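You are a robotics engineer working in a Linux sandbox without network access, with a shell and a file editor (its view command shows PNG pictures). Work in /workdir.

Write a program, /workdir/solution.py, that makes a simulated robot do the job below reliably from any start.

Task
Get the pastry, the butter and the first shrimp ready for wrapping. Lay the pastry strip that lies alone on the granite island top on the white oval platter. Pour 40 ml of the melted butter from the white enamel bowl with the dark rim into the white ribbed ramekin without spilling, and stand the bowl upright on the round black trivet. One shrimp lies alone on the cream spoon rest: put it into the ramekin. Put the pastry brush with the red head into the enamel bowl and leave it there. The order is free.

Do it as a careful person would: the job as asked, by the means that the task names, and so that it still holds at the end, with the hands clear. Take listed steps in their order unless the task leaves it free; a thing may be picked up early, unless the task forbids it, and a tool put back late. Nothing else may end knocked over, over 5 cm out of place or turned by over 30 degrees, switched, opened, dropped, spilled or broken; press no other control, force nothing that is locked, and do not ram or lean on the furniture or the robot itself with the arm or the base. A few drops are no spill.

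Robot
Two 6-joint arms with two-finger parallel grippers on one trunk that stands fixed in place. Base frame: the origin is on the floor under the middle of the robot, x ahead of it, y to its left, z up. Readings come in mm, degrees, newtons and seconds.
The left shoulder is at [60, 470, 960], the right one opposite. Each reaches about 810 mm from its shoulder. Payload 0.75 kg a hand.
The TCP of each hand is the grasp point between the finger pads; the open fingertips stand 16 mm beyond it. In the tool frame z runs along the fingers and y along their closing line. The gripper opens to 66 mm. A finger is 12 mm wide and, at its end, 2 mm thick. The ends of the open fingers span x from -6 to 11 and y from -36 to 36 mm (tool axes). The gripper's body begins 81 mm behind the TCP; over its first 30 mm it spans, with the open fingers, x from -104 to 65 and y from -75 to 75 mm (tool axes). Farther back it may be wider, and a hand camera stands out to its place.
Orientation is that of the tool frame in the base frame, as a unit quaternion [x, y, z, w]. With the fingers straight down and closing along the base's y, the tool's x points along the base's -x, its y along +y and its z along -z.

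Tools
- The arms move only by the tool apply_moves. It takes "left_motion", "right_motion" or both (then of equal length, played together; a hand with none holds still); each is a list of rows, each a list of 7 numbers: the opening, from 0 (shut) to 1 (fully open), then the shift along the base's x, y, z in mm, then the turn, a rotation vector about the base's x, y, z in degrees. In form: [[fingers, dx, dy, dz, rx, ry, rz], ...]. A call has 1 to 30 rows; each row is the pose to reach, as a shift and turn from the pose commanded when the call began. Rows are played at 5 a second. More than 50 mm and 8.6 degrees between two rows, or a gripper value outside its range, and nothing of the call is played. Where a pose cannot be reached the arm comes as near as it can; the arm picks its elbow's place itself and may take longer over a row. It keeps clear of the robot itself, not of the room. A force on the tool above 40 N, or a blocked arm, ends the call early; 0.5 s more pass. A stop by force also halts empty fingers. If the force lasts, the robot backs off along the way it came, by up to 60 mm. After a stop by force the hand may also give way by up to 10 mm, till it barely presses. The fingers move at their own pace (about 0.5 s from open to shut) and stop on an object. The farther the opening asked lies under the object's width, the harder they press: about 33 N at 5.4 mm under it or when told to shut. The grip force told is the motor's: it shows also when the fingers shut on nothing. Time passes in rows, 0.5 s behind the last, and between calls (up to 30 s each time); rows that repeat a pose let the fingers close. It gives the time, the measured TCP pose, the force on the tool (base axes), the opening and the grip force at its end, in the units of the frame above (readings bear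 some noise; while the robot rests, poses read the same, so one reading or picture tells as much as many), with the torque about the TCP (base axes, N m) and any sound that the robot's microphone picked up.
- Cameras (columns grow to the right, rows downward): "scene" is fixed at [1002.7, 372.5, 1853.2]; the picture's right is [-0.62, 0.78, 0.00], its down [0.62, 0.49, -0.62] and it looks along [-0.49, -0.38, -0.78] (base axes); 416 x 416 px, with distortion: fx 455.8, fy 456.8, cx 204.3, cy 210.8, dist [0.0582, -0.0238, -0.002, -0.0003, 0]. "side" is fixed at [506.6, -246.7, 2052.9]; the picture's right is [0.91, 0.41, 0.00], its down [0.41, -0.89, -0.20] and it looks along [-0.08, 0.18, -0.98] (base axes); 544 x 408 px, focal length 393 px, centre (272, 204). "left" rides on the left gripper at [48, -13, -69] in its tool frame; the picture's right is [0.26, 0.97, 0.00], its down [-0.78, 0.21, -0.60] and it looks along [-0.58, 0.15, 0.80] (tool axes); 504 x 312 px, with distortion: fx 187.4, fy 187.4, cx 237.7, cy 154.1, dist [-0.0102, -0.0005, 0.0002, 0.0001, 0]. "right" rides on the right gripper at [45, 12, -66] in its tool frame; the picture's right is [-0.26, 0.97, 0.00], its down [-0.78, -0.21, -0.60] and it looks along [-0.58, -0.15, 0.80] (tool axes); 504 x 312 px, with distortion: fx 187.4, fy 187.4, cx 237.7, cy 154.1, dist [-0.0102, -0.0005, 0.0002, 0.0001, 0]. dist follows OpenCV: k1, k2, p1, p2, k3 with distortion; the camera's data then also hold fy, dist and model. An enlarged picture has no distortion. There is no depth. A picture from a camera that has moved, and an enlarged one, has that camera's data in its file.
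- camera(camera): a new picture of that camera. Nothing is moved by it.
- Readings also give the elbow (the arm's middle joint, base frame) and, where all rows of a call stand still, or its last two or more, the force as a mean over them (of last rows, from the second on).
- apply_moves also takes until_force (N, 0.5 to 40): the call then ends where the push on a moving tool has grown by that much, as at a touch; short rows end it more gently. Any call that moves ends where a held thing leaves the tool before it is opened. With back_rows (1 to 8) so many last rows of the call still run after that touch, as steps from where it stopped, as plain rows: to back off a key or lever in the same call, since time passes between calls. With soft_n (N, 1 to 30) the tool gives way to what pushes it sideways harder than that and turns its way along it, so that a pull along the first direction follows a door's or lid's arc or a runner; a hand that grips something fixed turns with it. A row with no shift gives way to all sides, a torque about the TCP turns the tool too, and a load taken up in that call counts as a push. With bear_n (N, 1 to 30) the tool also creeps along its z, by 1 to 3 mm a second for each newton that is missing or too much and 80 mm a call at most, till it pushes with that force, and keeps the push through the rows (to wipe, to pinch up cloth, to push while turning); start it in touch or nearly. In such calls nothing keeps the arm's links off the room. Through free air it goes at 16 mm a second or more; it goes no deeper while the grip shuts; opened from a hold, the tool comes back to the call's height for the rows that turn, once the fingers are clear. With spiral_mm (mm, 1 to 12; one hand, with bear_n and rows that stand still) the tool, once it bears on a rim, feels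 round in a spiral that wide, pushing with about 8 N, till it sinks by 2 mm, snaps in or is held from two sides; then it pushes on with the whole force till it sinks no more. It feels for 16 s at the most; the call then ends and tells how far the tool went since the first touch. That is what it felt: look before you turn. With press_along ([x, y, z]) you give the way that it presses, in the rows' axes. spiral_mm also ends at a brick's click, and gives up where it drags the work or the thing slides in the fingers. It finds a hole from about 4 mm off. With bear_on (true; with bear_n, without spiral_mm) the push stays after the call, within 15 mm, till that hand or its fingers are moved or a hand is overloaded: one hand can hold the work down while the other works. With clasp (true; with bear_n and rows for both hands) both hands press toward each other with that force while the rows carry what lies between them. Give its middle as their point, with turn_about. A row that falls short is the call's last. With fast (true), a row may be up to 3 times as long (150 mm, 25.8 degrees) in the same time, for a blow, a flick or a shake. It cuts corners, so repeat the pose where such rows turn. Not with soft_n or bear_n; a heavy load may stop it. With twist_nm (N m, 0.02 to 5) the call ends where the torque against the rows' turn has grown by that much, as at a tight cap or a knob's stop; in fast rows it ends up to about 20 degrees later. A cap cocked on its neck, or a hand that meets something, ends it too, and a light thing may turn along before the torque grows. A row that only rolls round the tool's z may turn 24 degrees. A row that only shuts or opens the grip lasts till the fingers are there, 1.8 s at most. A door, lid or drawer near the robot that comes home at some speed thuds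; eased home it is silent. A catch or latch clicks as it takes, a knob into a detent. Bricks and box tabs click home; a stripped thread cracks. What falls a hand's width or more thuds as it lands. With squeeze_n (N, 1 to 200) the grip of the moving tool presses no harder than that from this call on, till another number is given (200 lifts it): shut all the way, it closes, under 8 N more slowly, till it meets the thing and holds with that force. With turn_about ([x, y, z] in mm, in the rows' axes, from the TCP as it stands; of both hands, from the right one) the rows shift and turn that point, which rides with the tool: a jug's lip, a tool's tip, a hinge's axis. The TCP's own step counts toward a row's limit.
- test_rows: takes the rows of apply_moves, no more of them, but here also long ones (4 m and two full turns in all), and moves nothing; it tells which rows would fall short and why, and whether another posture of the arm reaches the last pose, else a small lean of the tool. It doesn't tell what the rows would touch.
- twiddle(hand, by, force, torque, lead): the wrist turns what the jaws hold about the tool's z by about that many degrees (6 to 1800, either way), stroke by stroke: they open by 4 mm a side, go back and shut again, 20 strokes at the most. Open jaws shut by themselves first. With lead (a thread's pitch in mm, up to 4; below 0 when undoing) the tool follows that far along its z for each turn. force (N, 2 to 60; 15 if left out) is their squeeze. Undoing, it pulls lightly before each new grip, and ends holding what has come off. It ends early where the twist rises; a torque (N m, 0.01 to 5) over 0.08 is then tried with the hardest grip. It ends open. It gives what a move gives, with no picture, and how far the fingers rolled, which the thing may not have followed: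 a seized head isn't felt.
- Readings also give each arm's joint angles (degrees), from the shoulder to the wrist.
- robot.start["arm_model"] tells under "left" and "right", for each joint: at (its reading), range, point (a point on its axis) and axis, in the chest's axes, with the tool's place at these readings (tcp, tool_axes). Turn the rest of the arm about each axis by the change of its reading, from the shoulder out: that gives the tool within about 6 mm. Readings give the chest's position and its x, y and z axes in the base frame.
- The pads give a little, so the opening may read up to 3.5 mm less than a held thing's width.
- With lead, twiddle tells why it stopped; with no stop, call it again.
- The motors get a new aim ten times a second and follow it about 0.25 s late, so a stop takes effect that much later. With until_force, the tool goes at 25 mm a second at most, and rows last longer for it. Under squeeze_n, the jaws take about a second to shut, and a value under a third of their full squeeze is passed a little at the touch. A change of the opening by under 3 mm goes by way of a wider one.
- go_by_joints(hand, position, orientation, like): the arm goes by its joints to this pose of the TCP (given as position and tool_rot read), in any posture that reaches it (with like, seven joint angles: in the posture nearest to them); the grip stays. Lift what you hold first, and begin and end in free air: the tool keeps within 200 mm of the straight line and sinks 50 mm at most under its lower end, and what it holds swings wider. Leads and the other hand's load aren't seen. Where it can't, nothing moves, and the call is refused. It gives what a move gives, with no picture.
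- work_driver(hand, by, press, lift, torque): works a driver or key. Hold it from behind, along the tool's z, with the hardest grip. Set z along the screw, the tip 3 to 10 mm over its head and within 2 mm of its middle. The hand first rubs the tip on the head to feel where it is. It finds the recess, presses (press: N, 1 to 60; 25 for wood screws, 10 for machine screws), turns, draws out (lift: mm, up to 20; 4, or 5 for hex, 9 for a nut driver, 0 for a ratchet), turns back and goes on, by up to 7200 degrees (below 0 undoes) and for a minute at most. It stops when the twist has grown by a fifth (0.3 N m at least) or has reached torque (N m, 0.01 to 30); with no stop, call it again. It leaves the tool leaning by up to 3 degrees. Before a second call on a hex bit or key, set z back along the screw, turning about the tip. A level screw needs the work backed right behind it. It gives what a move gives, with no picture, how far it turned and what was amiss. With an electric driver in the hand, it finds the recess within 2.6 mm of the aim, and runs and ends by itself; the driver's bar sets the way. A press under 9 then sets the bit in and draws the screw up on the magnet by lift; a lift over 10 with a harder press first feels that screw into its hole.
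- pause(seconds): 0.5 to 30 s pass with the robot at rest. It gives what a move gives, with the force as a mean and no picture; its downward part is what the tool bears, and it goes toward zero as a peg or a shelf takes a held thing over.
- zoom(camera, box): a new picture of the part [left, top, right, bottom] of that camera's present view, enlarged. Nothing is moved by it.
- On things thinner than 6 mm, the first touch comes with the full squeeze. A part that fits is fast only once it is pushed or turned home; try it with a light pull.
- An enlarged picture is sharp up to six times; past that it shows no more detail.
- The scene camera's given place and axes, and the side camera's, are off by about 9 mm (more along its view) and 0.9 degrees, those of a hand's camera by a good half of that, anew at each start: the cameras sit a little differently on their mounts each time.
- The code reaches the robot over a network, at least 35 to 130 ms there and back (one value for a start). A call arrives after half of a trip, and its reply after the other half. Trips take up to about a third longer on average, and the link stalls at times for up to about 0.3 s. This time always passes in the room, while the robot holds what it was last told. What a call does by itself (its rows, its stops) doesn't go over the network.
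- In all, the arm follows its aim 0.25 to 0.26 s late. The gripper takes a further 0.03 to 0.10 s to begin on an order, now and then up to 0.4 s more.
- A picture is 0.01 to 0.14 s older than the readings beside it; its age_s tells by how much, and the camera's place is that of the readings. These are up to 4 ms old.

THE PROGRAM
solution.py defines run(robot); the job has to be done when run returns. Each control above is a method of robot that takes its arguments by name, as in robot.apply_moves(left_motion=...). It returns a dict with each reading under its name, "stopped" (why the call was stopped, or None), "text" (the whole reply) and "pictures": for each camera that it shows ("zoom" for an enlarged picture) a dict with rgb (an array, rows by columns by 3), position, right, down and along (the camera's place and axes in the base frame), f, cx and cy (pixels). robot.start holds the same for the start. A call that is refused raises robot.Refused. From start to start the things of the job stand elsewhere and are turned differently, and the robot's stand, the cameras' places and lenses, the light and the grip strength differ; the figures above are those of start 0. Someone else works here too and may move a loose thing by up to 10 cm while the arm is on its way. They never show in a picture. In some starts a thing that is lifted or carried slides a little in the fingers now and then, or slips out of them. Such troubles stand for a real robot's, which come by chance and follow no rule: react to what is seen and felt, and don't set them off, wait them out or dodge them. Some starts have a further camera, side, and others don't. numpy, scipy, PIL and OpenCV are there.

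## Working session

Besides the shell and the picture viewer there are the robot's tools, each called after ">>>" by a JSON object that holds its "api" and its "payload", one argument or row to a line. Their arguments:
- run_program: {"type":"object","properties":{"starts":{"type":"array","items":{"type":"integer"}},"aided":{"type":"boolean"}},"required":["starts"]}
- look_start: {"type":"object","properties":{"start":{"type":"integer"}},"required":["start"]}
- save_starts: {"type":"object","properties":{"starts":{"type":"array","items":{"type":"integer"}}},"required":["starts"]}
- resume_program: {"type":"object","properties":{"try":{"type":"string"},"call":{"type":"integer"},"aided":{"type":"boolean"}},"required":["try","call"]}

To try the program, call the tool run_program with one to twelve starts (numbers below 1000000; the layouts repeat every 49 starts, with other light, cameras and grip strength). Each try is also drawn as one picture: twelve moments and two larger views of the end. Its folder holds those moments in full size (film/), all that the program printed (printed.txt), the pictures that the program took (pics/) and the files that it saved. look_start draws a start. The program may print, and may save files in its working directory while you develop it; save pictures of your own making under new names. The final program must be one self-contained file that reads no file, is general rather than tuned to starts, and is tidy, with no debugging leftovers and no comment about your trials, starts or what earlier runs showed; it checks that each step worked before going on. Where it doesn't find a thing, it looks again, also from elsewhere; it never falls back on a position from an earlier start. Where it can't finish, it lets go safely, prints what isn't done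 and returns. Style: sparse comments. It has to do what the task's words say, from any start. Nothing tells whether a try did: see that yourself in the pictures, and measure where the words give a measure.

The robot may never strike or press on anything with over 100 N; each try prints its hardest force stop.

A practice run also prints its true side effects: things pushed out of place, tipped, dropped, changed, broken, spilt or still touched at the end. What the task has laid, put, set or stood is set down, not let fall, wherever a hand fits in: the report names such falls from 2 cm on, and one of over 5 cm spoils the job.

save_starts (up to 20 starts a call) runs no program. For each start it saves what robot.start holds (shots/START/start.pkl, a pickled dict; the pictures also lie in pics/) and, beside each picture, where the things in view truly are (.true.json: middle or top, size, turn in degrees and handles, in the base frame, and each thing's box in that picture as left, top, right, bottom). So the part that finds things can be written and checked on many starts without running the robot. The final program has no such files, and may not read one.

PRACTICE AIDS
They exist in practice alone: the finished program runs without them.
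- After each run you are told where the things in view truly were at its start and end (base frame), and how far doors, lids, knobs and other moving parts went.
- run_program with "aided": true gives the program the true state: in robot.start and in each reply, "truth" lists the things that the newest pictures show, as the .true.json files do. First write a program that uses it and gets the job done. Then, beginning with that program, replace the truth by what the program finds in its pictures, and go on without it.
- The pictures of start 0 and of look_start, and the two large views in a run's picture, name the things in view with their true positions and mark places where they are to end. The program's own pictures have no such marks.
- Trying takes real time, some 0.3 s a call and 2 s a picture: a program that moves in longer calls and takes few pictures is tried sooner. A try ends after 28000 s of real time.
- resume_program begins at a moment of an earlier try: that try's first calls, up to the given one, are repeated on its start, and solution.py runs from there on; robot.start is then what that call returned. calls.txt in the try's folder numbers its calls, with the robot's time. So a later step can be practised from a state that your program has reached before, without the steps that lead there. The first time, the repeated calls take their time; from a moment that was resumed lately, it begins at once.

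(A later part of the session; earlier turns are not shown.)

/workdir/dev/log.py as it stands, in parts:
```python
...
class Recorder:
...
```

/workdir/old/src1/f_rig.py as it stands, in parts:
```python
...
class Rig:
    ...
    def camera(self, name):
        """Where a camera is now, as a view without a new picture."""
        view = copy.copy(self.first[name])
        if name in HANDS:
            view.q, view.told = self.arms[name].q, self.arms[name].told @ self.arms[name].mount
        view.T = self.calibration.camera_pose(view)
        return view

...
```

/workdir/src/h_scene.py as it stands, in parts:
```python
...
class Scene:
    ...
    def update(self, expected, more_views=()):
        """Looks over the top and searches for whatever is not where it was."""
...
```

>>> {"api": "resume_program", "payload": {
  "try": "019_start1012",
  "call": 108,
  "aided": true
}}

```text
start 1012: the program crashed; ended at 139 s after 0 calls; force stops 0; side effects: kataifi strip is still touched; picture: runs/030_start1012/film.png
truly, at the start (base frame, mm): kataifi pastry strip middle [478.0, 51.0, 919.0]; serving platter middle [510.0, 200.0, 928.0], turned -90.0 degrees; white enamel bowl middle [490.0, -200.0, 953.0], turned -90.0 degrees; ramekin middle [500.0, -50.0, 937.0], turned -90.0 degrees; trivet middle [336.0, -114.0, 923.0], turned 7.0 degrees; peeled shrimp middle [584.0, -17.0, 932.0]; pastry brush middle [362.0, -387.0, 920.0], turned -130.0 degrees; cream spoon rest middle [624.0, -18.0, 941.0], turned -90.0 degrees
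truly, at the end (base frame, mm): kataifi pastry strip middle [516.0, 193.0, 927.0]; serving platter middle [510.0, 200.0, 928.0], turned -90.0 degrees; white enamel bowl middle [490.0, -200.0, 953.0], turned -90.0 degrees; ramekin middle [500.0, -50.0, 937.0], turned -90.0 degrees; trivet middle [336.0, -114.0, 923.0], turned 7.0 degrees; peeled shrimp middle [584.0, -17.0, 932.0]; pastry brush middle [362.0, -387.0, 920.0], turned -130.0 degrees; cream spoon rest middle [624.0, -18.0, 941.0], turned -90.0 degrees; black pot middle [855.0, 374.0, 983.0], turned -55.0 degrees; black pot lid middle [855.0, 374.0, 1081.0], turned -66.0 degrees
Traceback (most recent call last):
  File "solution.py", line 1998, in run
    try: _run(Recorder(robot))
         ~~~~^^^^^^^^^^^^^^^^^
  File "solution.py", line 1908, in run
    Job(robot).run()
    ~~~^^^^^^^
  File "solution.py", line 1612, in __init__
    self.rig = Rig(robot)
               ~~~^^^^^^^
  File "solution.py", line 809, in __init__
    self.arms = {hand: Arm(self, hand) for hand in HANDS}
                       ~~~^^^^^^^^^^^^
  File "solution.py", line 920, in __init__
    self.mount = np.linalg.inv(self.told) @ rig.first[hand].told
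                                            ~~~~~~~~~^^^^^^
KeyError: 'left'
t 0.0 calls 0 fails [] ml None
Traceback (most recent call last):
  File "solution.py", line 1998, in run
    try: _run(Recorder(robot))
         ~~~~^^^^^^^^^^^^^^^^^
  File "solution.py", line 1908, in run
    Job(robot).run()
    ~~~^^^^^^^
  File "solution.py", line 1612, in __init__
    self.rig = Rig(robot)
               ~~~^^^^^^^
  File "solution.py", line 809, in __init__
    self.arms = {hand: Arm(self, hand) for hand in HANDS}
                       ~~~^^^^^^^^^^^^
  File "solution.py", line 920, in __init__
    self.mount = np.linalg.inv(self.told) @ rig.first[hand].told
                                            ~~~~~~~~~^^^^^^
KeyError: 'left'
```

>>> {"api": "resume_program", "payload": {
  "try": "026_start1012",
  "call": 109,
  "aided": true
}}

```text
start 1012: the program crashed; ended at 142 s after 0 calls; force stops 0; side effects: kataifi strip is still touched; picture: runs/031_start1012/film.png
truly, at the start (base frame, mm): kataifi pastry strip middle [478.0, 51.0, 919.0]; serving platter middle [510.0, 200.0, 928.0], turned -90.0 degrees; white enamel bowl middle [490.0, -200.0, 953.0], turned -90.0 degrees; ramekin middle [500.0, -50.0, 937.0], turned -90.0 degrees; trivet middle [336.0, -114.0, 923.0], turned 7.0 degrees; peeled shrimp middle [584.0, -17.0, 932.0]; pastry brush middle [362.0, -387.0, 920.0], turned -130.0 degrees; cream spoon rest middle [624.0, -18.0, 941.0], turned -90.0 degrees
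truly, at the end (base frame, mm): kataifi pastry strip middle [511.0, 201.0, 927.0]; serving platter middle [511.0, 202.0, 928.0], turned -96.0 degrees; white enamel bowl middle [490.0, -200.0, 953.0], turned -90.0 degrees; ramekin middle [500.0, -50.0, 937.0], turned -90.0 degrees; trivet middle [336.0, -114.0, 923.0], turned 7.0 degrees; peeled shrimp middle [584.0, -17.0, 932.0]; pastry brush middle [362.0, -387.0, 920.0], turned -130.0 degrees; cream spoon rest middle [624.0, -18.0, 941.0], turned -90.0 degrees; black pot middle [855.0, 374.0, 983.0], turned -55.0 degrees; black pot lid middle [855.0, 374.0, 1081.0], turned -66.0 degrees
Traceback (most recent call last):
  File "solution.py", line 1998, in run
    try: _run(Recorder(robot))
         ~~~~^^^^^^^^^^^^^^^^^
  File "solution.py", line 1908, in run
    Job(robot).run()
    ~~~^^^^^^^
  File "solution.py", line 1612, in __init__
    self.rig = Rig(robot)
               ~~~^^^^^^^
  File "solution.py", line 809, in __init__
    self.arms = {hand: Arm(self, hand) for hand in HANDS}
                       ~~~^^^^^^^^^^^^
  File "solution.py", line 920, in __init__
    self.mount = np.linalg.inv(self.told) @ rig.first[hand].told
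                                            ~~~~~~~~~^^^^^^
KeyError: 'left'
t 0.0 calls 0 fails [] ml None
Traceback (most recent call last):
  File "solution.py", line 1998, in run
    try: _run(Recorder(robot))
         ~~~~^^^^^^^^^^^^^^^^^
  File "solution.py", line 1908, in run
    Job(robot).run()
    ~~~^^^^^^^
  File "solution.py", line 1612, in __init__
    self.rig = Rig(robot)
               ~~~^^^^^^^
  File "solution.py", line 809, in __init__
    self.arms = {hand: Arm(self, hand) for hand in HANDS}
                       ~~~^^^^^^^^^^^^
  File "solution.py", line 920, in __init__
    self.mount = np.linalg.inv(self.told) @ rig.first[hand].told
                                            ~~~~~~~~~^^^^^^
KeyError: 'left'
```

```bash
cd /workdir; cat mk.sh; cat dev/x9.py; cat dev/log.py; wc -l src/*
```

```text
#!/bin/sh
# mk.sh [extra files]: solution.py = src + extras
cat /workdir/src/[a-z]_*.py "$@" > /workdir/solution.py; python3 -m py_compile /workdir/solution.py

STATE = {'017_start1': ({'scene': [-6.601523432560635, -3.0795322280722184, 11.035706371720195, -0.18607147433383678, 0.6414968218622081, 0.3642489583731336], 'side': [-1.6400487542536302, 7.009152699447297, 4.830344082880717, 0.3607763481878799, 0.43777357463385247, 1.0468327981416938], 'left': [-3.4095914066972153, 3.1477734792268324, 5.256733613490416, -0.16220702056752975, 0.07018867449770194, -0.041112949274981866], 'right': [3.230787857303404, -5.544933926600136, 2.4085324413751485, -0.026685231549758794, -0.14598120164749126, -0.15594206273732472]}, {'left': [-2.226930886601718, 0.3014449383093584, -0.543695647086618, 4.577165476666424, -1.3105614637456784, -0.06550228808673807], 'right': [-1.4717208901530285, 0.1508054938782967, -0.1882774373425339, 2.1434088433766214, 1.6710216310173904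, 2.1900861133788703]}, {'scene': [4.893984794616699, 0.17794230580329895, 0.28478989005088806], 'right': [4.9353485107421875, 0.1518145650625229, 0.25258684158325195], 'left': [5.2617387771606445, 0.16543155908584595, 0.254128634929657], 'side': [4.924888610839844, 0.14223025739192963, 0.26723557710647583]}, {'board': [[1.0, 0.0, 0.0, 676.0], [0.0, 1.0, 0.0, -372.0], [0.0, 0.0, 1.0, 914.0], [0.0, 0.0, 0.0, 1.0]], 'bowl': [[1.0, 0.0, 0.0, 489.8935338989175], [0.0, 1.0, 0.0, -154.23892332996172], [0.0, 0.0, 1.0, 914.0], [0.0, 0.0, 0.0, 1.0]], 'ramekin': [[1.0, 0.0, 0.0, 501.70060908987534], [0.0, 1.0, 0.0, -4.106310205312637], [0.0, 0.0, 1.0, 914.0], [0.0, 0.0, 0.0, 1.0]], 'rest': [[0.9946687909194944, 0.10312127021498074, 0.0, 591.368290653823], [-0.10312127021498073, 0.9946687909194944, 0.0, 25.909135249866512], [0.0, 0.0, 1.0, 914.0], [0.0, 0.0, 0.0, 1.0]], 'platter': [[0.016404198245916306, -0.9998654420870383, 0.0, 515.9038454700186], [0.9998654420870383, 0.016404198245916306, 0.0, 246.67449755051527], [0.0, 0.0, 1.0, 914.0], [0.0, 0.0, 0.0, 1.0]], 'trivet': [[1.0, 0.0, 0.0, 330.3817035883447], [0.0, 1.0, 0.0, -30.234362108853833], [0.0, 0.0, 1.0, 914.0], [0.0, 0.0, 0.0, 1.0]], 'brush': [[-0.9695114052057655, 0.24504618988252444, 0.0, 524.4450741278259], [-0.24504618988252444, -0.9695114052057655, 0.0, -299.10660345652326], [0.0, 0.0, 1.0, 914.0], [0.0, 0.0, 0.0, 1.0]]}), '019_start1012': ({'scene': [-5.620548141045448, -1.7536144348828575, -8.294177633398585, 0.4988980631148751, -0.6372881591168088, -0.3024552198459425], 'side': [0.2885371774603883, 2.108169514663349, -5.281239357439355, -0.06992265639942728, -0.006633997023921099, -0.528514139187997], 'left': [4.136481405670266, 1.575113640193639, -6.7137784930960125, 0.04626225687523152, 0.1110201814919252, 0.0713229126243944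], 'right': [-1.3590720661177276, -0.03320064404978093, 5.703800212502793, 0.07066075635837489, 0.15960790734021796, 0.21593819169006664]}, {'left': [0.8550631909097575, 0.19362187509812895, -0.29116962918907413, -1.13764605047662, 1.5326547146344327, -0.6209701878338765], 'right': [0.372772144590883, 0.10426439539078865, -0.008907873378415438, 0.2568356986195457, -1.052710504764723, 1.2141861878883522]}, {'scene': [5.011813163757324, 0.19408047199249268, 0.2607704997062683], 'right': [4.821471214294434, 0.2080439180135727, 0.2989080548286438], 'left': [5.056926727294922, 0.17796437442302704, 0.26001477241516113], 'side': [4.8886919021606445, 0.1758015751838684, 0.27053481340408325]}, {'board': [[1.0, 0.0, 0.0, 684.0], [0.0, 1.0, 0.0, -408.0], [0.0, 0.0, 1.0, 914.0], [0.0, 0.0, 0.0, 1.0]], 'bowl': [[1.0, 0.0, 0.0, 491.68000736098435], [0.0, 1.0, 0.0, -195.91037030590564], [0.0, 0.0, 1.0, 914.0], [0.0, 0.0, 0.0, 1.0]], 'ramekin': [[1.0, 0.0, 0.0, 500.3283131915879], [0.0, 1.0, 0.0, -46.12676281734736], [0.0, 0.0, 1.0, 914.0], [0.0, 0.0, 0.0, 1.0]], 'rest': [[0.9998454506094989, -0.017580526029905515, 0.0, 588.9743898280583], [0.017580526029905515, 0.9998454506094989, 0.0, -13.599804198162996], [0.0, 0.0, 1.0, 914.0], [0.0, 0.0, 0.0, 1.0]], 'platter': [[-0.00473759380543041, -0.9999887775394956, 0.0, 508.6913146390982], [0.9999887775394956, -0.00473759380543041, 0.0, 203.82959647437212], [0.0, 0.0, 1.0, 914.0], [0.0, 0.0, 0.0, 1.0]], 'trivet': [[1.0, 0.0, 0.0, 335.99705284609473], [0.0, 1.0, 0.0, -111.0145639807483], [0.0, 0.0, 1.0, 914.0], [0.0, 0.0, 0.0, 1.0]], 'brush': [[-0.6404971503362329, 0.767960546129269, 0.0, 363.281500574849], [-0.767960546129269, -0.6404971503362329, 0.0, -385.1631843987277], [0.0, 0.0, 1.0, 914.0], [0.0, 0.0, 0.0, 1.0]]})}
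def _run9(s):
    arm = s.rig.arms['left']
    for d, new in zip((s.rig.calibration.mount, s.rig.calibration.zero, s.scene.stone, s.places), STATE['017_start1' if arm.told[1, 3] < 220 else '019_start1012']):
        d.update({k: np.array(v) for k, v in new.items()})
    arm.opening = min(arm.width, 3) / 66; arm.resume(); arm.load, arm.held = 'strip', np.eye(4)
    s.release_strip(arm); print('laid', s.pastry_laid())
Job.run = _run9


# ======== development logging
import pickle, time, functools, sys, traceback
np.set_printoptions(linewidth=220, suppress=True, precision=1)
LOG = {'calls': [], 'views': [], 'events': [], 'n': 0, 't': 0.0, 'depth': 0, 'truth': {}}
def _strip(r):
    r = dict(r); r['pictures'] = {k: {a: b for a, b in p.items() if a != 'rgb'} for k, p in r.get('pictures', {}).items()}
    return r
DEV = open('dev.txt', 'w')
def say(*a): print(f"[{LOG['n']:3d} {LOG['t']:5.1f}]", '  ' * LOG['depth'], *a, flush=True, file=DEV)
class Recorder:
    def __init__(s, robot): s._r = robot; s.start = robot.start; s.Refused = robot.Refused; LOG['start'] = _strip(robot.start)
    def __getattr__(s, name):
        def call(**kw):
            LOG['n'] += 1
            try: r = getattr(s._r, name)(**kw)
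            except s.Refused as e:
                LOG['calls'].append((name, kw, str(e))); say('REFUSED', name, e); raise
            LOG['calls'].append((name, kw, _strip(r))); LOG['t'] = r.get('t', LOG['t'])
            for t in r.get('truth', []): LOG['truth'][t['name']] = t
            if r.get('stopped'): say('STOPPED', r['stopped'], {h: (r[h + '_ft_force'], r[h + '_joint angles']) for h in HANDS})
            for l in r['text'].split('\n'):
                if any(w in l for w in ('short', 'sound', 'heard', 'thud', 'slip', 'slid', 'itself')): say('TEXT', l)
            return r
        return call
def _fmt(o):
    if isinstance(o, Plan): return f"Plan({o.score:.1f} {o.hand} {_fmt(o.pose)} | {_fmt(o.place)})"
    if isinstance(o, Arm): return o.hand
    if isinstance(o, np.ndarray):
        if o.shape == (4, 4): return f"<{o[:3, 3]} x{bearing(o[:3, 0]):.0f} z{np.degrees(np.arccos(np.clip(o[2, 2], -1, 1))):.0f}/{bearing(o[:3, 2]):.0f}>"
        return str(o) if o.size <= 6 else f"pts{len(o)}@{o.reshape(-1, o.shape[-1]).mean(0)}"
    if isinstance(o, (float, np.floating)): return f"{o:.2f}"
    if isinstance(o, (list, tuple)):
        if o and isinstance(o[0], View): return 'views:' + ','.join(v.name[:2] for v in o)
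        return '(' + ', '.join(_fmt(x) for x in o[:4]) + ')'
    if isinstance(o, dict): return '{..}'
    if isinstance(o, (Job, Scene, Rig, Calibration)): return ''
    return str(o)[:60]
def trace_fn(owner, name, enter=False, extra=None):
    f = owner[name] if isinstance(owner, dict) else getattr(owner, name)
    @functools.wraps(f)
    def g(*a, **k):
        head = f"{name}({' '.join(filter(None, (_fmt(x) for x in a)))})"
        if enter: say('>', head); LOG['depth'] += 1
        t0 = time.process_time()
        try: r = f(*a, **k)
        except Failed as e:
            if not hasattr(e, 'said'): say('FAILED in', name, e); LOG.setdefault('fails', []).append(f"{LOG['n']} {name}: {str(e)[:50]}")
            e.said = 1; raise
        finally: LOG['depth'] -= enter
        if not enter or r is not None or extra: say(head if not enter else '< ' + name, '->', _fmt(r), extra(r, *a) if extra else '', f'{time.process_time() - t0:.0f}s' if time.process_time() - t0 > 3 else '')
        return r
    if isinstance(owner, dict): owner[name] = g
    else: setattr(owner, name, g)
_support = Outline.support
def _sup(s, views, T):
    r = _support(s, views, T); LOG['sup'] = (T, r); return r
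Outline.support = _sup
_find = Outline.find
def _fnd(s, views, g, reach):
    r = _find(s, views, g, reach); LOG['found'] = r; return r
Outline.find = _fnd
_snap = Rig.snap
def _sn(s, name, box=None):
    v = _snap(s, name, box); v.n = LOG['n']
    LOG['views'].append(dict(n=v.n, name=name, tools={h: (a.tool, a.width, a.load, a.held) for h, a in s.arms.items()}, places=dict(s.places), T=v.T, q=v.q)); return v
Rig.snap = _sn
NAMES = {'bowl': 'white enamel bowl', 'brush': 'pastry brush', 'shrimp': 'peeled shrimp', 'strip': 'kataifi pastry strip', 'platter': 'serving platter', 'ramekin': 'ramekin', 'trivet': 'trivet'}
def _tr(name):
    t = LOG['truth'].get(NAMES.get(name)); return f"TRUE {t['centre']} {t.get('yaw', '')} {t.get('tilt', '')}" if t else ''
def _state(arm): return f"{_fmt(arm.tool)} w{arm.width} q{np.round(arm.q)} e{arm.aim - arm.q} F{arm.rig.reply[arm.hand + '_ft_force']}"
def instrument(G):
    for n in ('take', 'put', 'lay_pastry', 'pour_butter', 'stand_bowl', 'put_shrimp', 'put_brush', 'move_ramekin', 'recover'): trace_fn(Job, n, True)
    for n in ('pastry_laid', 'bowl_stands', 'shrimp_in', 'brush_in', 'ramekin_back'): trace_fn(Job, n)
    trace_fn(Job, 'approach', extra=lambda r, s, arm, T: f"err {arm.tool[:3, 3] - above(arm.hand, T, 25)[:3, 3]} {_state(arm)}")
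    trace_fn(Job, 'regard', extra=lambda r, s, arm: f"{_fmt(LOG['sup'])} now {_fmt(arm.tool @ arm.held)} held {_fmt(arm.held)} {_tr(arm.load)}")
    trace_fn(Job, 'measure', extra=lambda r, s, v: f"{LOG.update(ml=round(float(s.volume), 1)) or s.volume:.1f} ml tilt {_fmt(v.other.tool @ v.other.held)} {_tr('bowl')}")
    trace_fn(Scene, 'inspect', extra=lambda r, s, n: f"{_fmt(LOG['found'][0][1:])} {_tr(n)}")
    trace_fn(Scene, 'stays', extra=lambda r, s, n, v, *a: f"{_fmt(LOG['sup'][1])} shift {OUTLINES[n].shift(LOG['sup'][0], s.places[n]):.1f}")
    for n in ('search', 'inspect_strip', 'strip_stays', 'point_camera', 'strip_clings'): trace_fn(Scene, n)
    trace_fn(Calibration, 'fit', extra=lambda r, *a: str(r))
    trace_fn(Arm, 'lower', extra=lambda r, arm, z: _state(arm))
    trace_fn(Arm, 'set_fingers', extra=lambda r, arm, *a: _state(arm))
    for n in ('plan_room_for_shrimp', 'plan_drape_', 'find_board'):
        if n in G: trace_fn(G, n)
instrument(globals())
_run = run
def run(robot):
    try: _run(Recorder(robot))
    except Exception: traceback.print_exc(file=sys.stdout); raise
    finally:
        say('END'); print('t', LOG['t'], 'calls', LOG['n'], 'fails', LOG.get('fails', []), 'ml', LOG.get('ml')); pickle.dump({k: LOG[k] for k in ('start', 'calls', 'views')}, open('log.pkl', 'wb'))
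_sc = Scene.strip_clings
def _scl(s, arm):
    c = _sc(s, arm)
    if c: LOG.setdefault('fails', []).append(f"{LOG['n']} clings top {LOG['truth'].get('kataifi pastry strip', {}).get('top_z')}")
    return c
Scene.strip_clings = _scl
   89 src/a_head.py
   52 src/b_kin.py
  132 src/c_room.py
  234 src/d_view.py
  272 src/e_sight.py
  338 src/f_rig.py
  295 src/g_plan.py
  190 src/h_scene.py
  306 src/i_job.py
 1908 total
```

```bash
cd /workdir; cat src/i_job.py
```

```text
# ---------------------------------------------------------------- the job

BUTTER, ML_PER_DEGREE = 40.0, 5.5


class Job:
    def __init__(self, robot):
        self.rig = Rig(robot)
        self.scene, self.places = Scene(self.rig), self.rig.places
        self.volume = 0.0  # of the butter in the ramekin, as last measured
        self.tilt = 0.0  # the farthest that the bowl has been tipped
        self.home = None  # where the ramekin stood before it was moved aside
        self.taken_at = {}
        self.upset = False  # whether something has failed since the last look round

    # taking and putting

    def approach(self, arm, T):
        """Brings the hand to just over the pose T while the other hand's camera watches."""
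        q, point = arm.joints(T), T[:3, 3]
        poses = arm.poses(raised(arm.hand, q, np.array([0.0, 70, 140])))
        self.scene.point_camera(plan_viewpoint(arm.other, point, self.places, [300, 380, 460], 55, None, poses))
        arm.travel(q)
        self.scene.confirm(point)
        arm.move(raised(arm.hand, q, 25), 12)
        arm.settle(above(arm.hand, T, 25))
        self.scene.confirm(point)

    def descend(self, arm, T, beyond):
        """Goes down to the pose T and feels on for as much as beyond."""
        self.approach(arm, T)
        if arm.lower(T[2, 3] - beyond) > T[2, 3] + 10:
            raise Failed("something is in the hand's way")

    def take(self, name, plan, beyond=0.0):
        arm, grip = self.rig.arms[best([plan], f"take the {name}").hand], GRIPS[name]
        arm.set_fingers(grip.opening)
        self.descend(arm, plan.pose, beyond)
        for width in grip.stages:
            arm.set_fingers(width, grip.squeeze)
            if self.rig.reply[arm.hand + "_grasp_force"] > 1.5:
                break
        if not grip.least < arm.width < grip.most:
            raise Failed(f"the fingers missed the {name}")
        arm.load, arm.held, self.taken_at[name] = name, np.linalg.inv(arm.tool) @ plan.place, arm.tool
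        self.places.pop(name, None)
        return arm

    def release(self, arm, width):
        if arm.load in SHAPES:
            self.places[arm.load] = arm.tool @ arm.held
        arm.load = None
        arm.set_fingers(width)
        arm.lift(45)

    def put(self, arm, plan, width, beyond):
        self.descend(arm, best([plan], f"put the {arm.load} down").pose, beyond)
        self.release(arm, width)

    def regard(self, arm):
        """Finds out how the load now sits in the fingers."""
        outline = OUTLINES[arm.load]
        views = self.rig.views(carry(arm.tool @ arm.held, outline.points).mean(0), outline.radius + 30)
        others = [view for view in views if view.name != arm.hand]
        T = outline.refine(others, arm.tool, SLIPS[arm.load], (12, 8, 5, 3, 2), arm.held)
        support, seen = outline.support(views, T)
        if seen > 0.5 and support > 0.55 * seen:
            arm.held = np.linalg.inv(arm.tool) @ T

    # the pastry

    def pastry_laid(self):
        if self.scene.holder("strip"):
            return False
        points, platter = self.scene.inspect_strip(), self.scene.inspect("platter")
        local = carry(np.linalg.inv(platter), points)
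        inside = np.hypot(local[:, 0], local[:, 1] / PLATTER_OVAL) < PLATTER_LENGTH - 3
        return inside.mean() > 0.97 and self.scene.strip_stays(self.rig.views(points.mean(0), 150))

    def take_strip(self):
        plan = plan_strip_grasp(self.scene.strip, self.places)
        arm = self.take("strip", plan, HOVER + 7)
        self.scene.strip, arm.held = None, np.linalg.inv(plan.pose) @ plan.place
        arm.lift(STRIP_SAG + 40)
        return arm

    def lay_pastry(self):
        arm = self.scene.holder("strip") or self.take_strip()
        plan = best([plan_drape(arm.hand, arm.held, self.places)], "lay the pastry")
        arm.travel(arm.joints(plan.place[0]))
        self.scene.confirm(self.places["platter"][:3, 3])
        for T in plan.place:
            arm.glide(T)
        arm.lower(plan.pose[2, 3])
        self.release_strip(arm)

    def release_strip(self, arm):
        low = raised(arm.hand, arm.q, 10)
        self.release(arm, 40)
        for _ in range(5):
            arm.set_fingers(FULL_OPENING)
            if not self.scene.strip_clings(arm):
                break
            arm.move(low, 8)
            arm.set_fingers(0)  # one finger wipes the pastry off the other
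            self.release(arm, 40)

    # the butter

    def butter_poured(self):
        return self.volume > BUTTER - 3

    def take_bowl(self):
        for name in ("trivet", "ramekin", "bowl"):
            self.scene.inspect(name)
        arm = self.take("bowl", plan_bowl_grasp(self.places))
        arm.lift(CARRY_HEIGHT - TOP, 5)
        return arm

    def measure(self, viewer):
        ramekin = self.places["ramekin"]
        view = self.rig.look(viewer.hand, ramekin[:3, 3] + 25 * UP, 66)
        if not view or not self.scene.stays("ramekin", [view], 12):
            raise Failed("the ramekin has moved")
        ramekin = OUTLINES["ramekin"].refine([view.apart_from(self.rig.loads())], ramekin, [4, 4, 0, 0, 0, 0], (8, 5, 3, 2))
        self.volume = butter_volume(view, ramekin)

    def pour_butter(self):
        arm = self.scene.holder("bowl") or self.take_bowl()
        ramekin = self.scene.inspect("ramekin")
        self.regard(arm)
        score, yaw, way = plan_pour(arm.hand, arm.held, self.places)
        if not np.isfinite(score):
            raise Failed("there is no room or reach to pour")

        def tipped(tilt):
            return pouring(ramekin, yaw, way, np.array(tilt, float)) @ np.linalg.inv(arm.held)

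        arm.travel(arm.joints(tipped(25)))
        azimuth = np.sign(way) * np.clip(abs(way) - 25, 105, 130)
        self.scene.point_camera(best([plan_viewpoint(arm.other, ramekin[:3, 3] + 25 * UP, self.places, [210, 250], 42,
                                                     azimuth, tipped([25, 45, 62]))], "watch the butter"))
        self.regard(arm)
        arm.glide(tipped(30), 5)
        self.regard(arm)
        self.tilt = max(self.tilt - 5, 32)
        try:
            self.measure(arm.other)
            while not self.butter_poured():
                self.tilt += np.clip((BUTTER - self.volume - 8) / ML_PER_DEGREE / 3, 0.4, 2)
                if self.tilt > 95:
                    raise Failed("the bowl is empty")
                arm.glide(tipped(self.tilt), 4)
                self.rig.wait(0.7)
                self.measure(arm.other)
                if self.volume > BUTTER - 4:
                    arm.follow([arm.joints(tipped(self.tilt - 8))])
                    self.rig.wait(1.5)
                    self.measure(arm.other)
        finally:
            if arm.load:
                arm.glide(tipped(25), 6)

    def bowl_stands(self):
        if self.scene.holder("bowl"):
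            return False
        bowl = self.scene.inspect("bowl")
        return "trivet" in self.places and np.linalg.norm(bowl[:2, 3] - self.places["trivet"][:2, 3]) < 30

    def stand_bowl(self):
        arm = self.scene.holder("bowl") or self.take_bowl()
        self.scene.inspect("trivet")
        self.regard(arm)
        plan = plan_bowl_stand(arm.hand, arm.held, bearing((arm.tool @ arm.held)[:3, 0]), self.places)
        self.put(arm, plan, GRIPS["bowl"].opening, 8)
        self.places["bowl"] = plan.place

    # the shrimp

    def shrimp_in(self):
        if "shrimp" not in self.taken_at or self.scene.holder("shrimp"):
            return False
        self.places.pop("shrimp", None)
        ramekin, views = self.scene.look_into("ramekin")
        return any(shows_shrimp(view, ramekin) for view in views if view.name in HANDS)

    def move_ramekin(self, target):
        start = self.places["ramekin"]
        arm = self.take("ramekin", plan_ramekin_move(target, self.places))
        there = shifted(arm.tool, target - start[:3, 3])
        try:
            arm.lift(RAMEKIN_LIFT, 4)
            arm.glide(above(arm.hand, there, RAMEKIN_LIFT), 6)
        finally:
            if arm.load:
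                arm.lower(there[2, 3] - 6)
                self.release(arm, GRIPS["ramekin"].opening)
                self.places["ramekin"] = pose([*self.places["ramekin"][:2, 3], TOP])

    def take_shrimp(self):
        for name in ("ramekin", "rest", "shrimp"):
            self.scene.inspect(name)
        here, target = self.places["ramekin"][:3, 3], plan_room_for_shrimp(shrimp_grasps(self.places), self.places)
        if (target != here).any():
            self.home = here if self.home is None else self.home
            self.move_ramekin(target)
            for name in ("ramekin", "rest", "shrimp"):
                self.scene.inspect(name)
        return self.take("shrimp", plan_shrimp_grasp(shrimp_grasps(self.places), self.places))

    def put_shrimp(self):
        arm = self.scene.holder("shrimp") or self.take_shrimp()
        self.put(arm, plan_shrimp_put(arm.hand, arm.held, self.places), 24, 12)

    def ramekin_back(self):
        return self.home is None or np.linalg.norm(self.scene.inspect("ramekin")[:3, 3] - self.home) < RAMEKIN_PLAY

    def return_ramekin(self):
        self.move_ramekin(self.home)

    # the brush

    def brush_in(self):
        if "brush" not in self.taken_at or self.scene.holder("brush"):
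            return False
        bowl, views = self.scene.look_into("bowl")
        return any(shows_brush(view, bowl) for view in views)

    def put_brush(self):
        arm = self.scene.holder("brush")
        if not arm:
            for name in ("bowl", "brush"):
                self.scene.inspect(name)
            arm = self.take("brush", plan_brush_grasp(self.places), HOVER + 7)
            arm.lift(CARRY_HEIGHT - TOP)
        self.regard(arm)
        self.put(arm, plan_brush_put(arm.hand, arm.held, self.places), 34, 0)
        self.scene.stowed.add("brush")

    # trying again and giving up

    def recover(self):
        for arm in self.rig.arms.values():
            if not arm.load and arm.opening < 0.1:
                arm.set_fingers(30)
            arm.follow(arm.route(arm.q))
        for arm in self.rig.arms.values():
            if not arm.load:
                arm.park()
                arm.jump(PARK * MIRROR[arm.hand])
        self.scene.update(set(self.places))
        self.upset = False

    def complete(self, done, act):
        """Tries a step till it is seen to be done; gives what went wrong if it never is."""
        trouble = "it does not stay in place"
        for tries_left in range(6, -1, -1):
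            try:
                if self.upset:
                    self.recover()
                if done():
                    return None
                if tries_left:
                    act()
            except Failed as failure:
                trouble, self.upset = str(failure), True
        return trouble

    def let_go(self, *kept):
        """Sets down what the hands hold, if possible where it came from."""
        for arm in self.rig.arms.values():
            if arm.load and arm.load not in kept:
                back, width = self.taken_at[arm.load], GRIPS[arm.load].opening
                for action in (lambda: arm.travel(arm.joints(back)), lambda: arm.lower(TOP),
                               lambda: self.release(arm, width)):
                    with contextlib.suppress(Failed):
                        action()

    def run(self):
        steps = {"lay the pastry on the platter": (self.pastry_laid, self.lay_pastry),
                 "pour the butter": (self.butter_poured, self.pour_butter),
                 "stand the bowl on the trivet": (self.bowl_stands, self.stand_bowl),
                 "put the shrimp into the ramekin": (self.shrimp_in, self.put_shrimp),
                 "stand the ramekin back": (self.ramekin_back, self.return_ramekin),
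                 "put the brush into the bowl": (self.brush_in, self.put_brush)}
        for _ in range(3):
            with contextlib.suppress(Failed):
                self.scene.survey()
                break
        else:
            print("Not done: the whole job (the top cannot be surveyed).")
            return
        for step, (done, act) in steps.items():
            trouble = self.complete(done, act)
            if trouble:
                print(f"Not done: {step} ({trouble}).")
                self.let_go(*["bowl"] * (act == self.pour_butter))
        for arm in 2 * list(self.rig.arms.values()):
            with contextlib.suppress(Failed):
                arm.park()


def run(robot):
    Job(robot).run()
```

```bash
cd /workdir; cat >> dev/x9.py <<'EOF'
_ri = Recorder.__init__
def _ri2(s, robot):
    _ri(s, robot)
    st = dict(robot.start); pics = {}
    for c in ('scene', 'side', 'left', 'right'):
        r = robot.camera(camera=c); pics[c] = r['pictures'][c]
    st.update({k: v for k, v in r.items() if k != 'pictures'}); st['pictures'] = pics
    s.start = st
Recorder.__init__ = _ri2
EOF
./mk.sh dev/log.py dev/x9.py; sed -n 1,140p src/f_rig.py
```

```text
# ---------------------------------------------------------------- motion

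FULL_OPENING = 66.0
PARK = np.array([-20.0, -15, 90, 0, 100, 0])
STATIONS = np.array([[2, 1, 77, 0, 102, 0], [-1, 4, 85, 24, 83, -2], [20, 17, 60, 0, 87, 110], [21, 25, 56, 0, 54, 150],
                     [16, 17, 66, -26, 81, 60], [24, -5, 90, 0, 90, -70], [36, 20, 54, 0, 96, -20]], float)
CARRY_HEIGHT = TOP + 61  # of a carried thing's lowest point
SLACK = np.array([0.09, 0.13, 0.13, 0.25, 0.2, 0.3])  # a joint does not turn back for less
STRETCHED = 50.0  # with the elbow straighter than this, the joints' friction can read as a blow
TOUCH = 0.4  # the shoulder trails its aim by more only when the hand rests on something

# least and most: the opening with the thing held; stages: openings to close to in turn, till the fingers press
Grip = collections.namedtuple("Grip", "opening squeeze least most stages", defaults=[(0,)])
GRIPS = {"strip": Grip(60, 200, -1, 14, (3, 1.3, 0)), "bowl": Grip(44, 200, 1.5, 10), "ramekin": Grip(30, 200, 1.2, 10),
         "shrimp": Grip(30, 5, 3, 26), "brush": Grip(44, 200, 8, 26)}


class Rig:
    """The robot with its two arms and its cameras."""

    def __init__(self, robot):
        self.robot, self.reply = robot, robot.start
        self.places = {}  # the poses of the things that stand on the top
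        self.lost = {}  # where things have left the hand
        self.first = {name: View(picture, name) for name, picture in robot.start["pictures"].items()}
        self.fixed = [name for name in self.first if name not in HANDS]
        self.calibration = Calibration(self.fixed)
        self.arms = {hand: Arm(self, hand) for hand in HANDS}

    @property
    def safe(self):
        """The height above which empty hands travel."""
        return max([TOP + 125] + [carry(T, SHAPES[name].skin)[:, 2].max() + 30 for name, T in self.places.items()])

    def call(self, control, **arguments):
        try:
            return getattr(self.robot, control)(**arguments)
        except self.robot.Refused as refusal:
            raise Failed(str(refusal)) from None

    def order(self, control, goals, **arguments):
        """A call that takes time and brings arms to new aims; gives why it was stopped, if it was."""
        self.reply = self.call(control, **arguments)
        for arm, q in goals.items():
            arm.aim, arm.commanded = q, forward(arm.hand, q)
        for arm in self.arms.values() if self.reply["stopped"] else ():
            arm.aim, arm.commanded = arm.q, arm.told
        return self.reply["stopped"]

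    def act(self, control, goals, **arguments):
        """Gives False if the call was cut short for the loss of a load that is in fact still held."""
        stop = self.order(control, goals, **arguments)
        for arm in self.arms.values() if stop else ():
            arm.resume()
        for arm in self.arms.values():
            if arm.load and arm.width < GRIPS[arm.load].least:
                name, arm.load = arm.load, None
                self.lost[name] = arm.tool
                raise Failed(f"the {name} has slipped")
        if stop and "held thing" not in stop:
            raise Failed(stop)
        return not stop

    def wait(self, seconds):
        self.act("pause", {}, seconds=seconds)

    def play(self, aims, **options):
        """Plays one row for each set of commanded joint angles; gives whether all were played."""
        count = max(len(q) for q in aims.values())
        for first in range(0, count, 30):
            index = np.arange(first, min(first + 30, count))
            rows = {arm: q[np.minimum(index, len(q) - 1)] for arm, q in aims.items()}
            if not self.act("apply_moves", {arm: q[-1] for arm, q in rows.items()},
                            **{arm.hand + "_motion": arm.motion(q) for arm, q in rows.items()}, **options):
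                return False
        return True

    def sweep(self, stations):
        """Pictures of the hands' cameras from poses that both arms take as mirror images."""
        shots = []
        for q in stations:
            goals = {arm: q * MIRROR[hand] for hand, arm in self.arms.items()}
            self.play({arm: np.r_[arm.between(arm.aim, goal), [goal]] for arm, goal in goals.items()})
            shots += [self.snap(hand) for hand in HANDS]
        return shots

    def placed(self, view):
        """Gives a view its true pose and marks what the arms hide in it."""
        view.q = self.arms[view.name].q if view.name in HANDS else None
        view.T, view.hidden = self.calibration.camera_pose(view), np.zeros_like(view.hidden)
        for arm in self.arms.values():
            view.hide(arm.hand, arm.tool, arm.width)
        return view

    def loads(self):
        return {arm.load: arm.tool @ arm.held for arm in self.arms.values() if arm.load in SHAPES}

    def snap(self, name, box=None):
        if box is None:
            return self.placed(View(self.call("camera", camera=name)["pictures"][name], name))
        return self.placed(View(self.call("zoom", camera=name, box=[int(v) for v in box])["pictures"]["zoom"], name))

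    def look(self, name, point, radius):
        """An enlarged picture of the surroundings of a point, if that camera sees some of them."""
        view = copy.copy(self.first[name])
        if name in HANDS:
            view.told = self.arms[name].told @ self.arms[name].mount
        u, size = self.placed(view).project(point), view.pixel_size(point)
        around = point + np.array([ring(share * radius, 0, 12) for share in (0.3, 0.7)])
        if size * view.f[0] < 60 or view.sample(around)[1].mean() < 0.2:
            return None
        half = max(radius / size, 20)
        return self.snap(name, [*np.maximum(u - half, 0), *np.minimum(u + half, view.size)])

    def views(self, point, radius):
        return [view for view in (self.look(name, point, radius) for name in self.first) if view]

    def tiles(self, name):
        """Enlarged pictures of a fixed camera that together cover the arms' part of the top."""
        view = self.first[name]
        u = view.project(Grid((250, -660), (781, 521), 20).at(TOP).reshape(-1, 3))
        u = u[((u > 0) & (u < view.size)).all(1)]
        zoom = np.clip(view.pixel_size(MIDDLE) / 1.3, 1, 6)
        counts = np.ceil(np.ptp(u, axis=0) / view.size * zoom).astype(int)
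        size = np.ptp(u, axis=0) / counts
        corners = [u.min(0) + size * cell for cell in np.ndindex(*counts)]
        return [self.snap(name, [*np.maximum(low - 2, 0), *np.minimum(low + size + 2, view.size)])
                for low in corners if ((u >= low) & (u <= low + size)).all(1).sum() >= 15]


class Arm:
    """One arm. Its soft joints trail their aim, by an amount that depends on the way they turn."""

    def __init__(self, rig, hand):
        self.rig, self.hand = rig, hand
        self.opening, self.squeeze = 1.0, 200
        self.load, self.held = None, None  # the name of what it holds, and its pose in the tool frame
        self.aim, self.commanded = self.q, self.told
```

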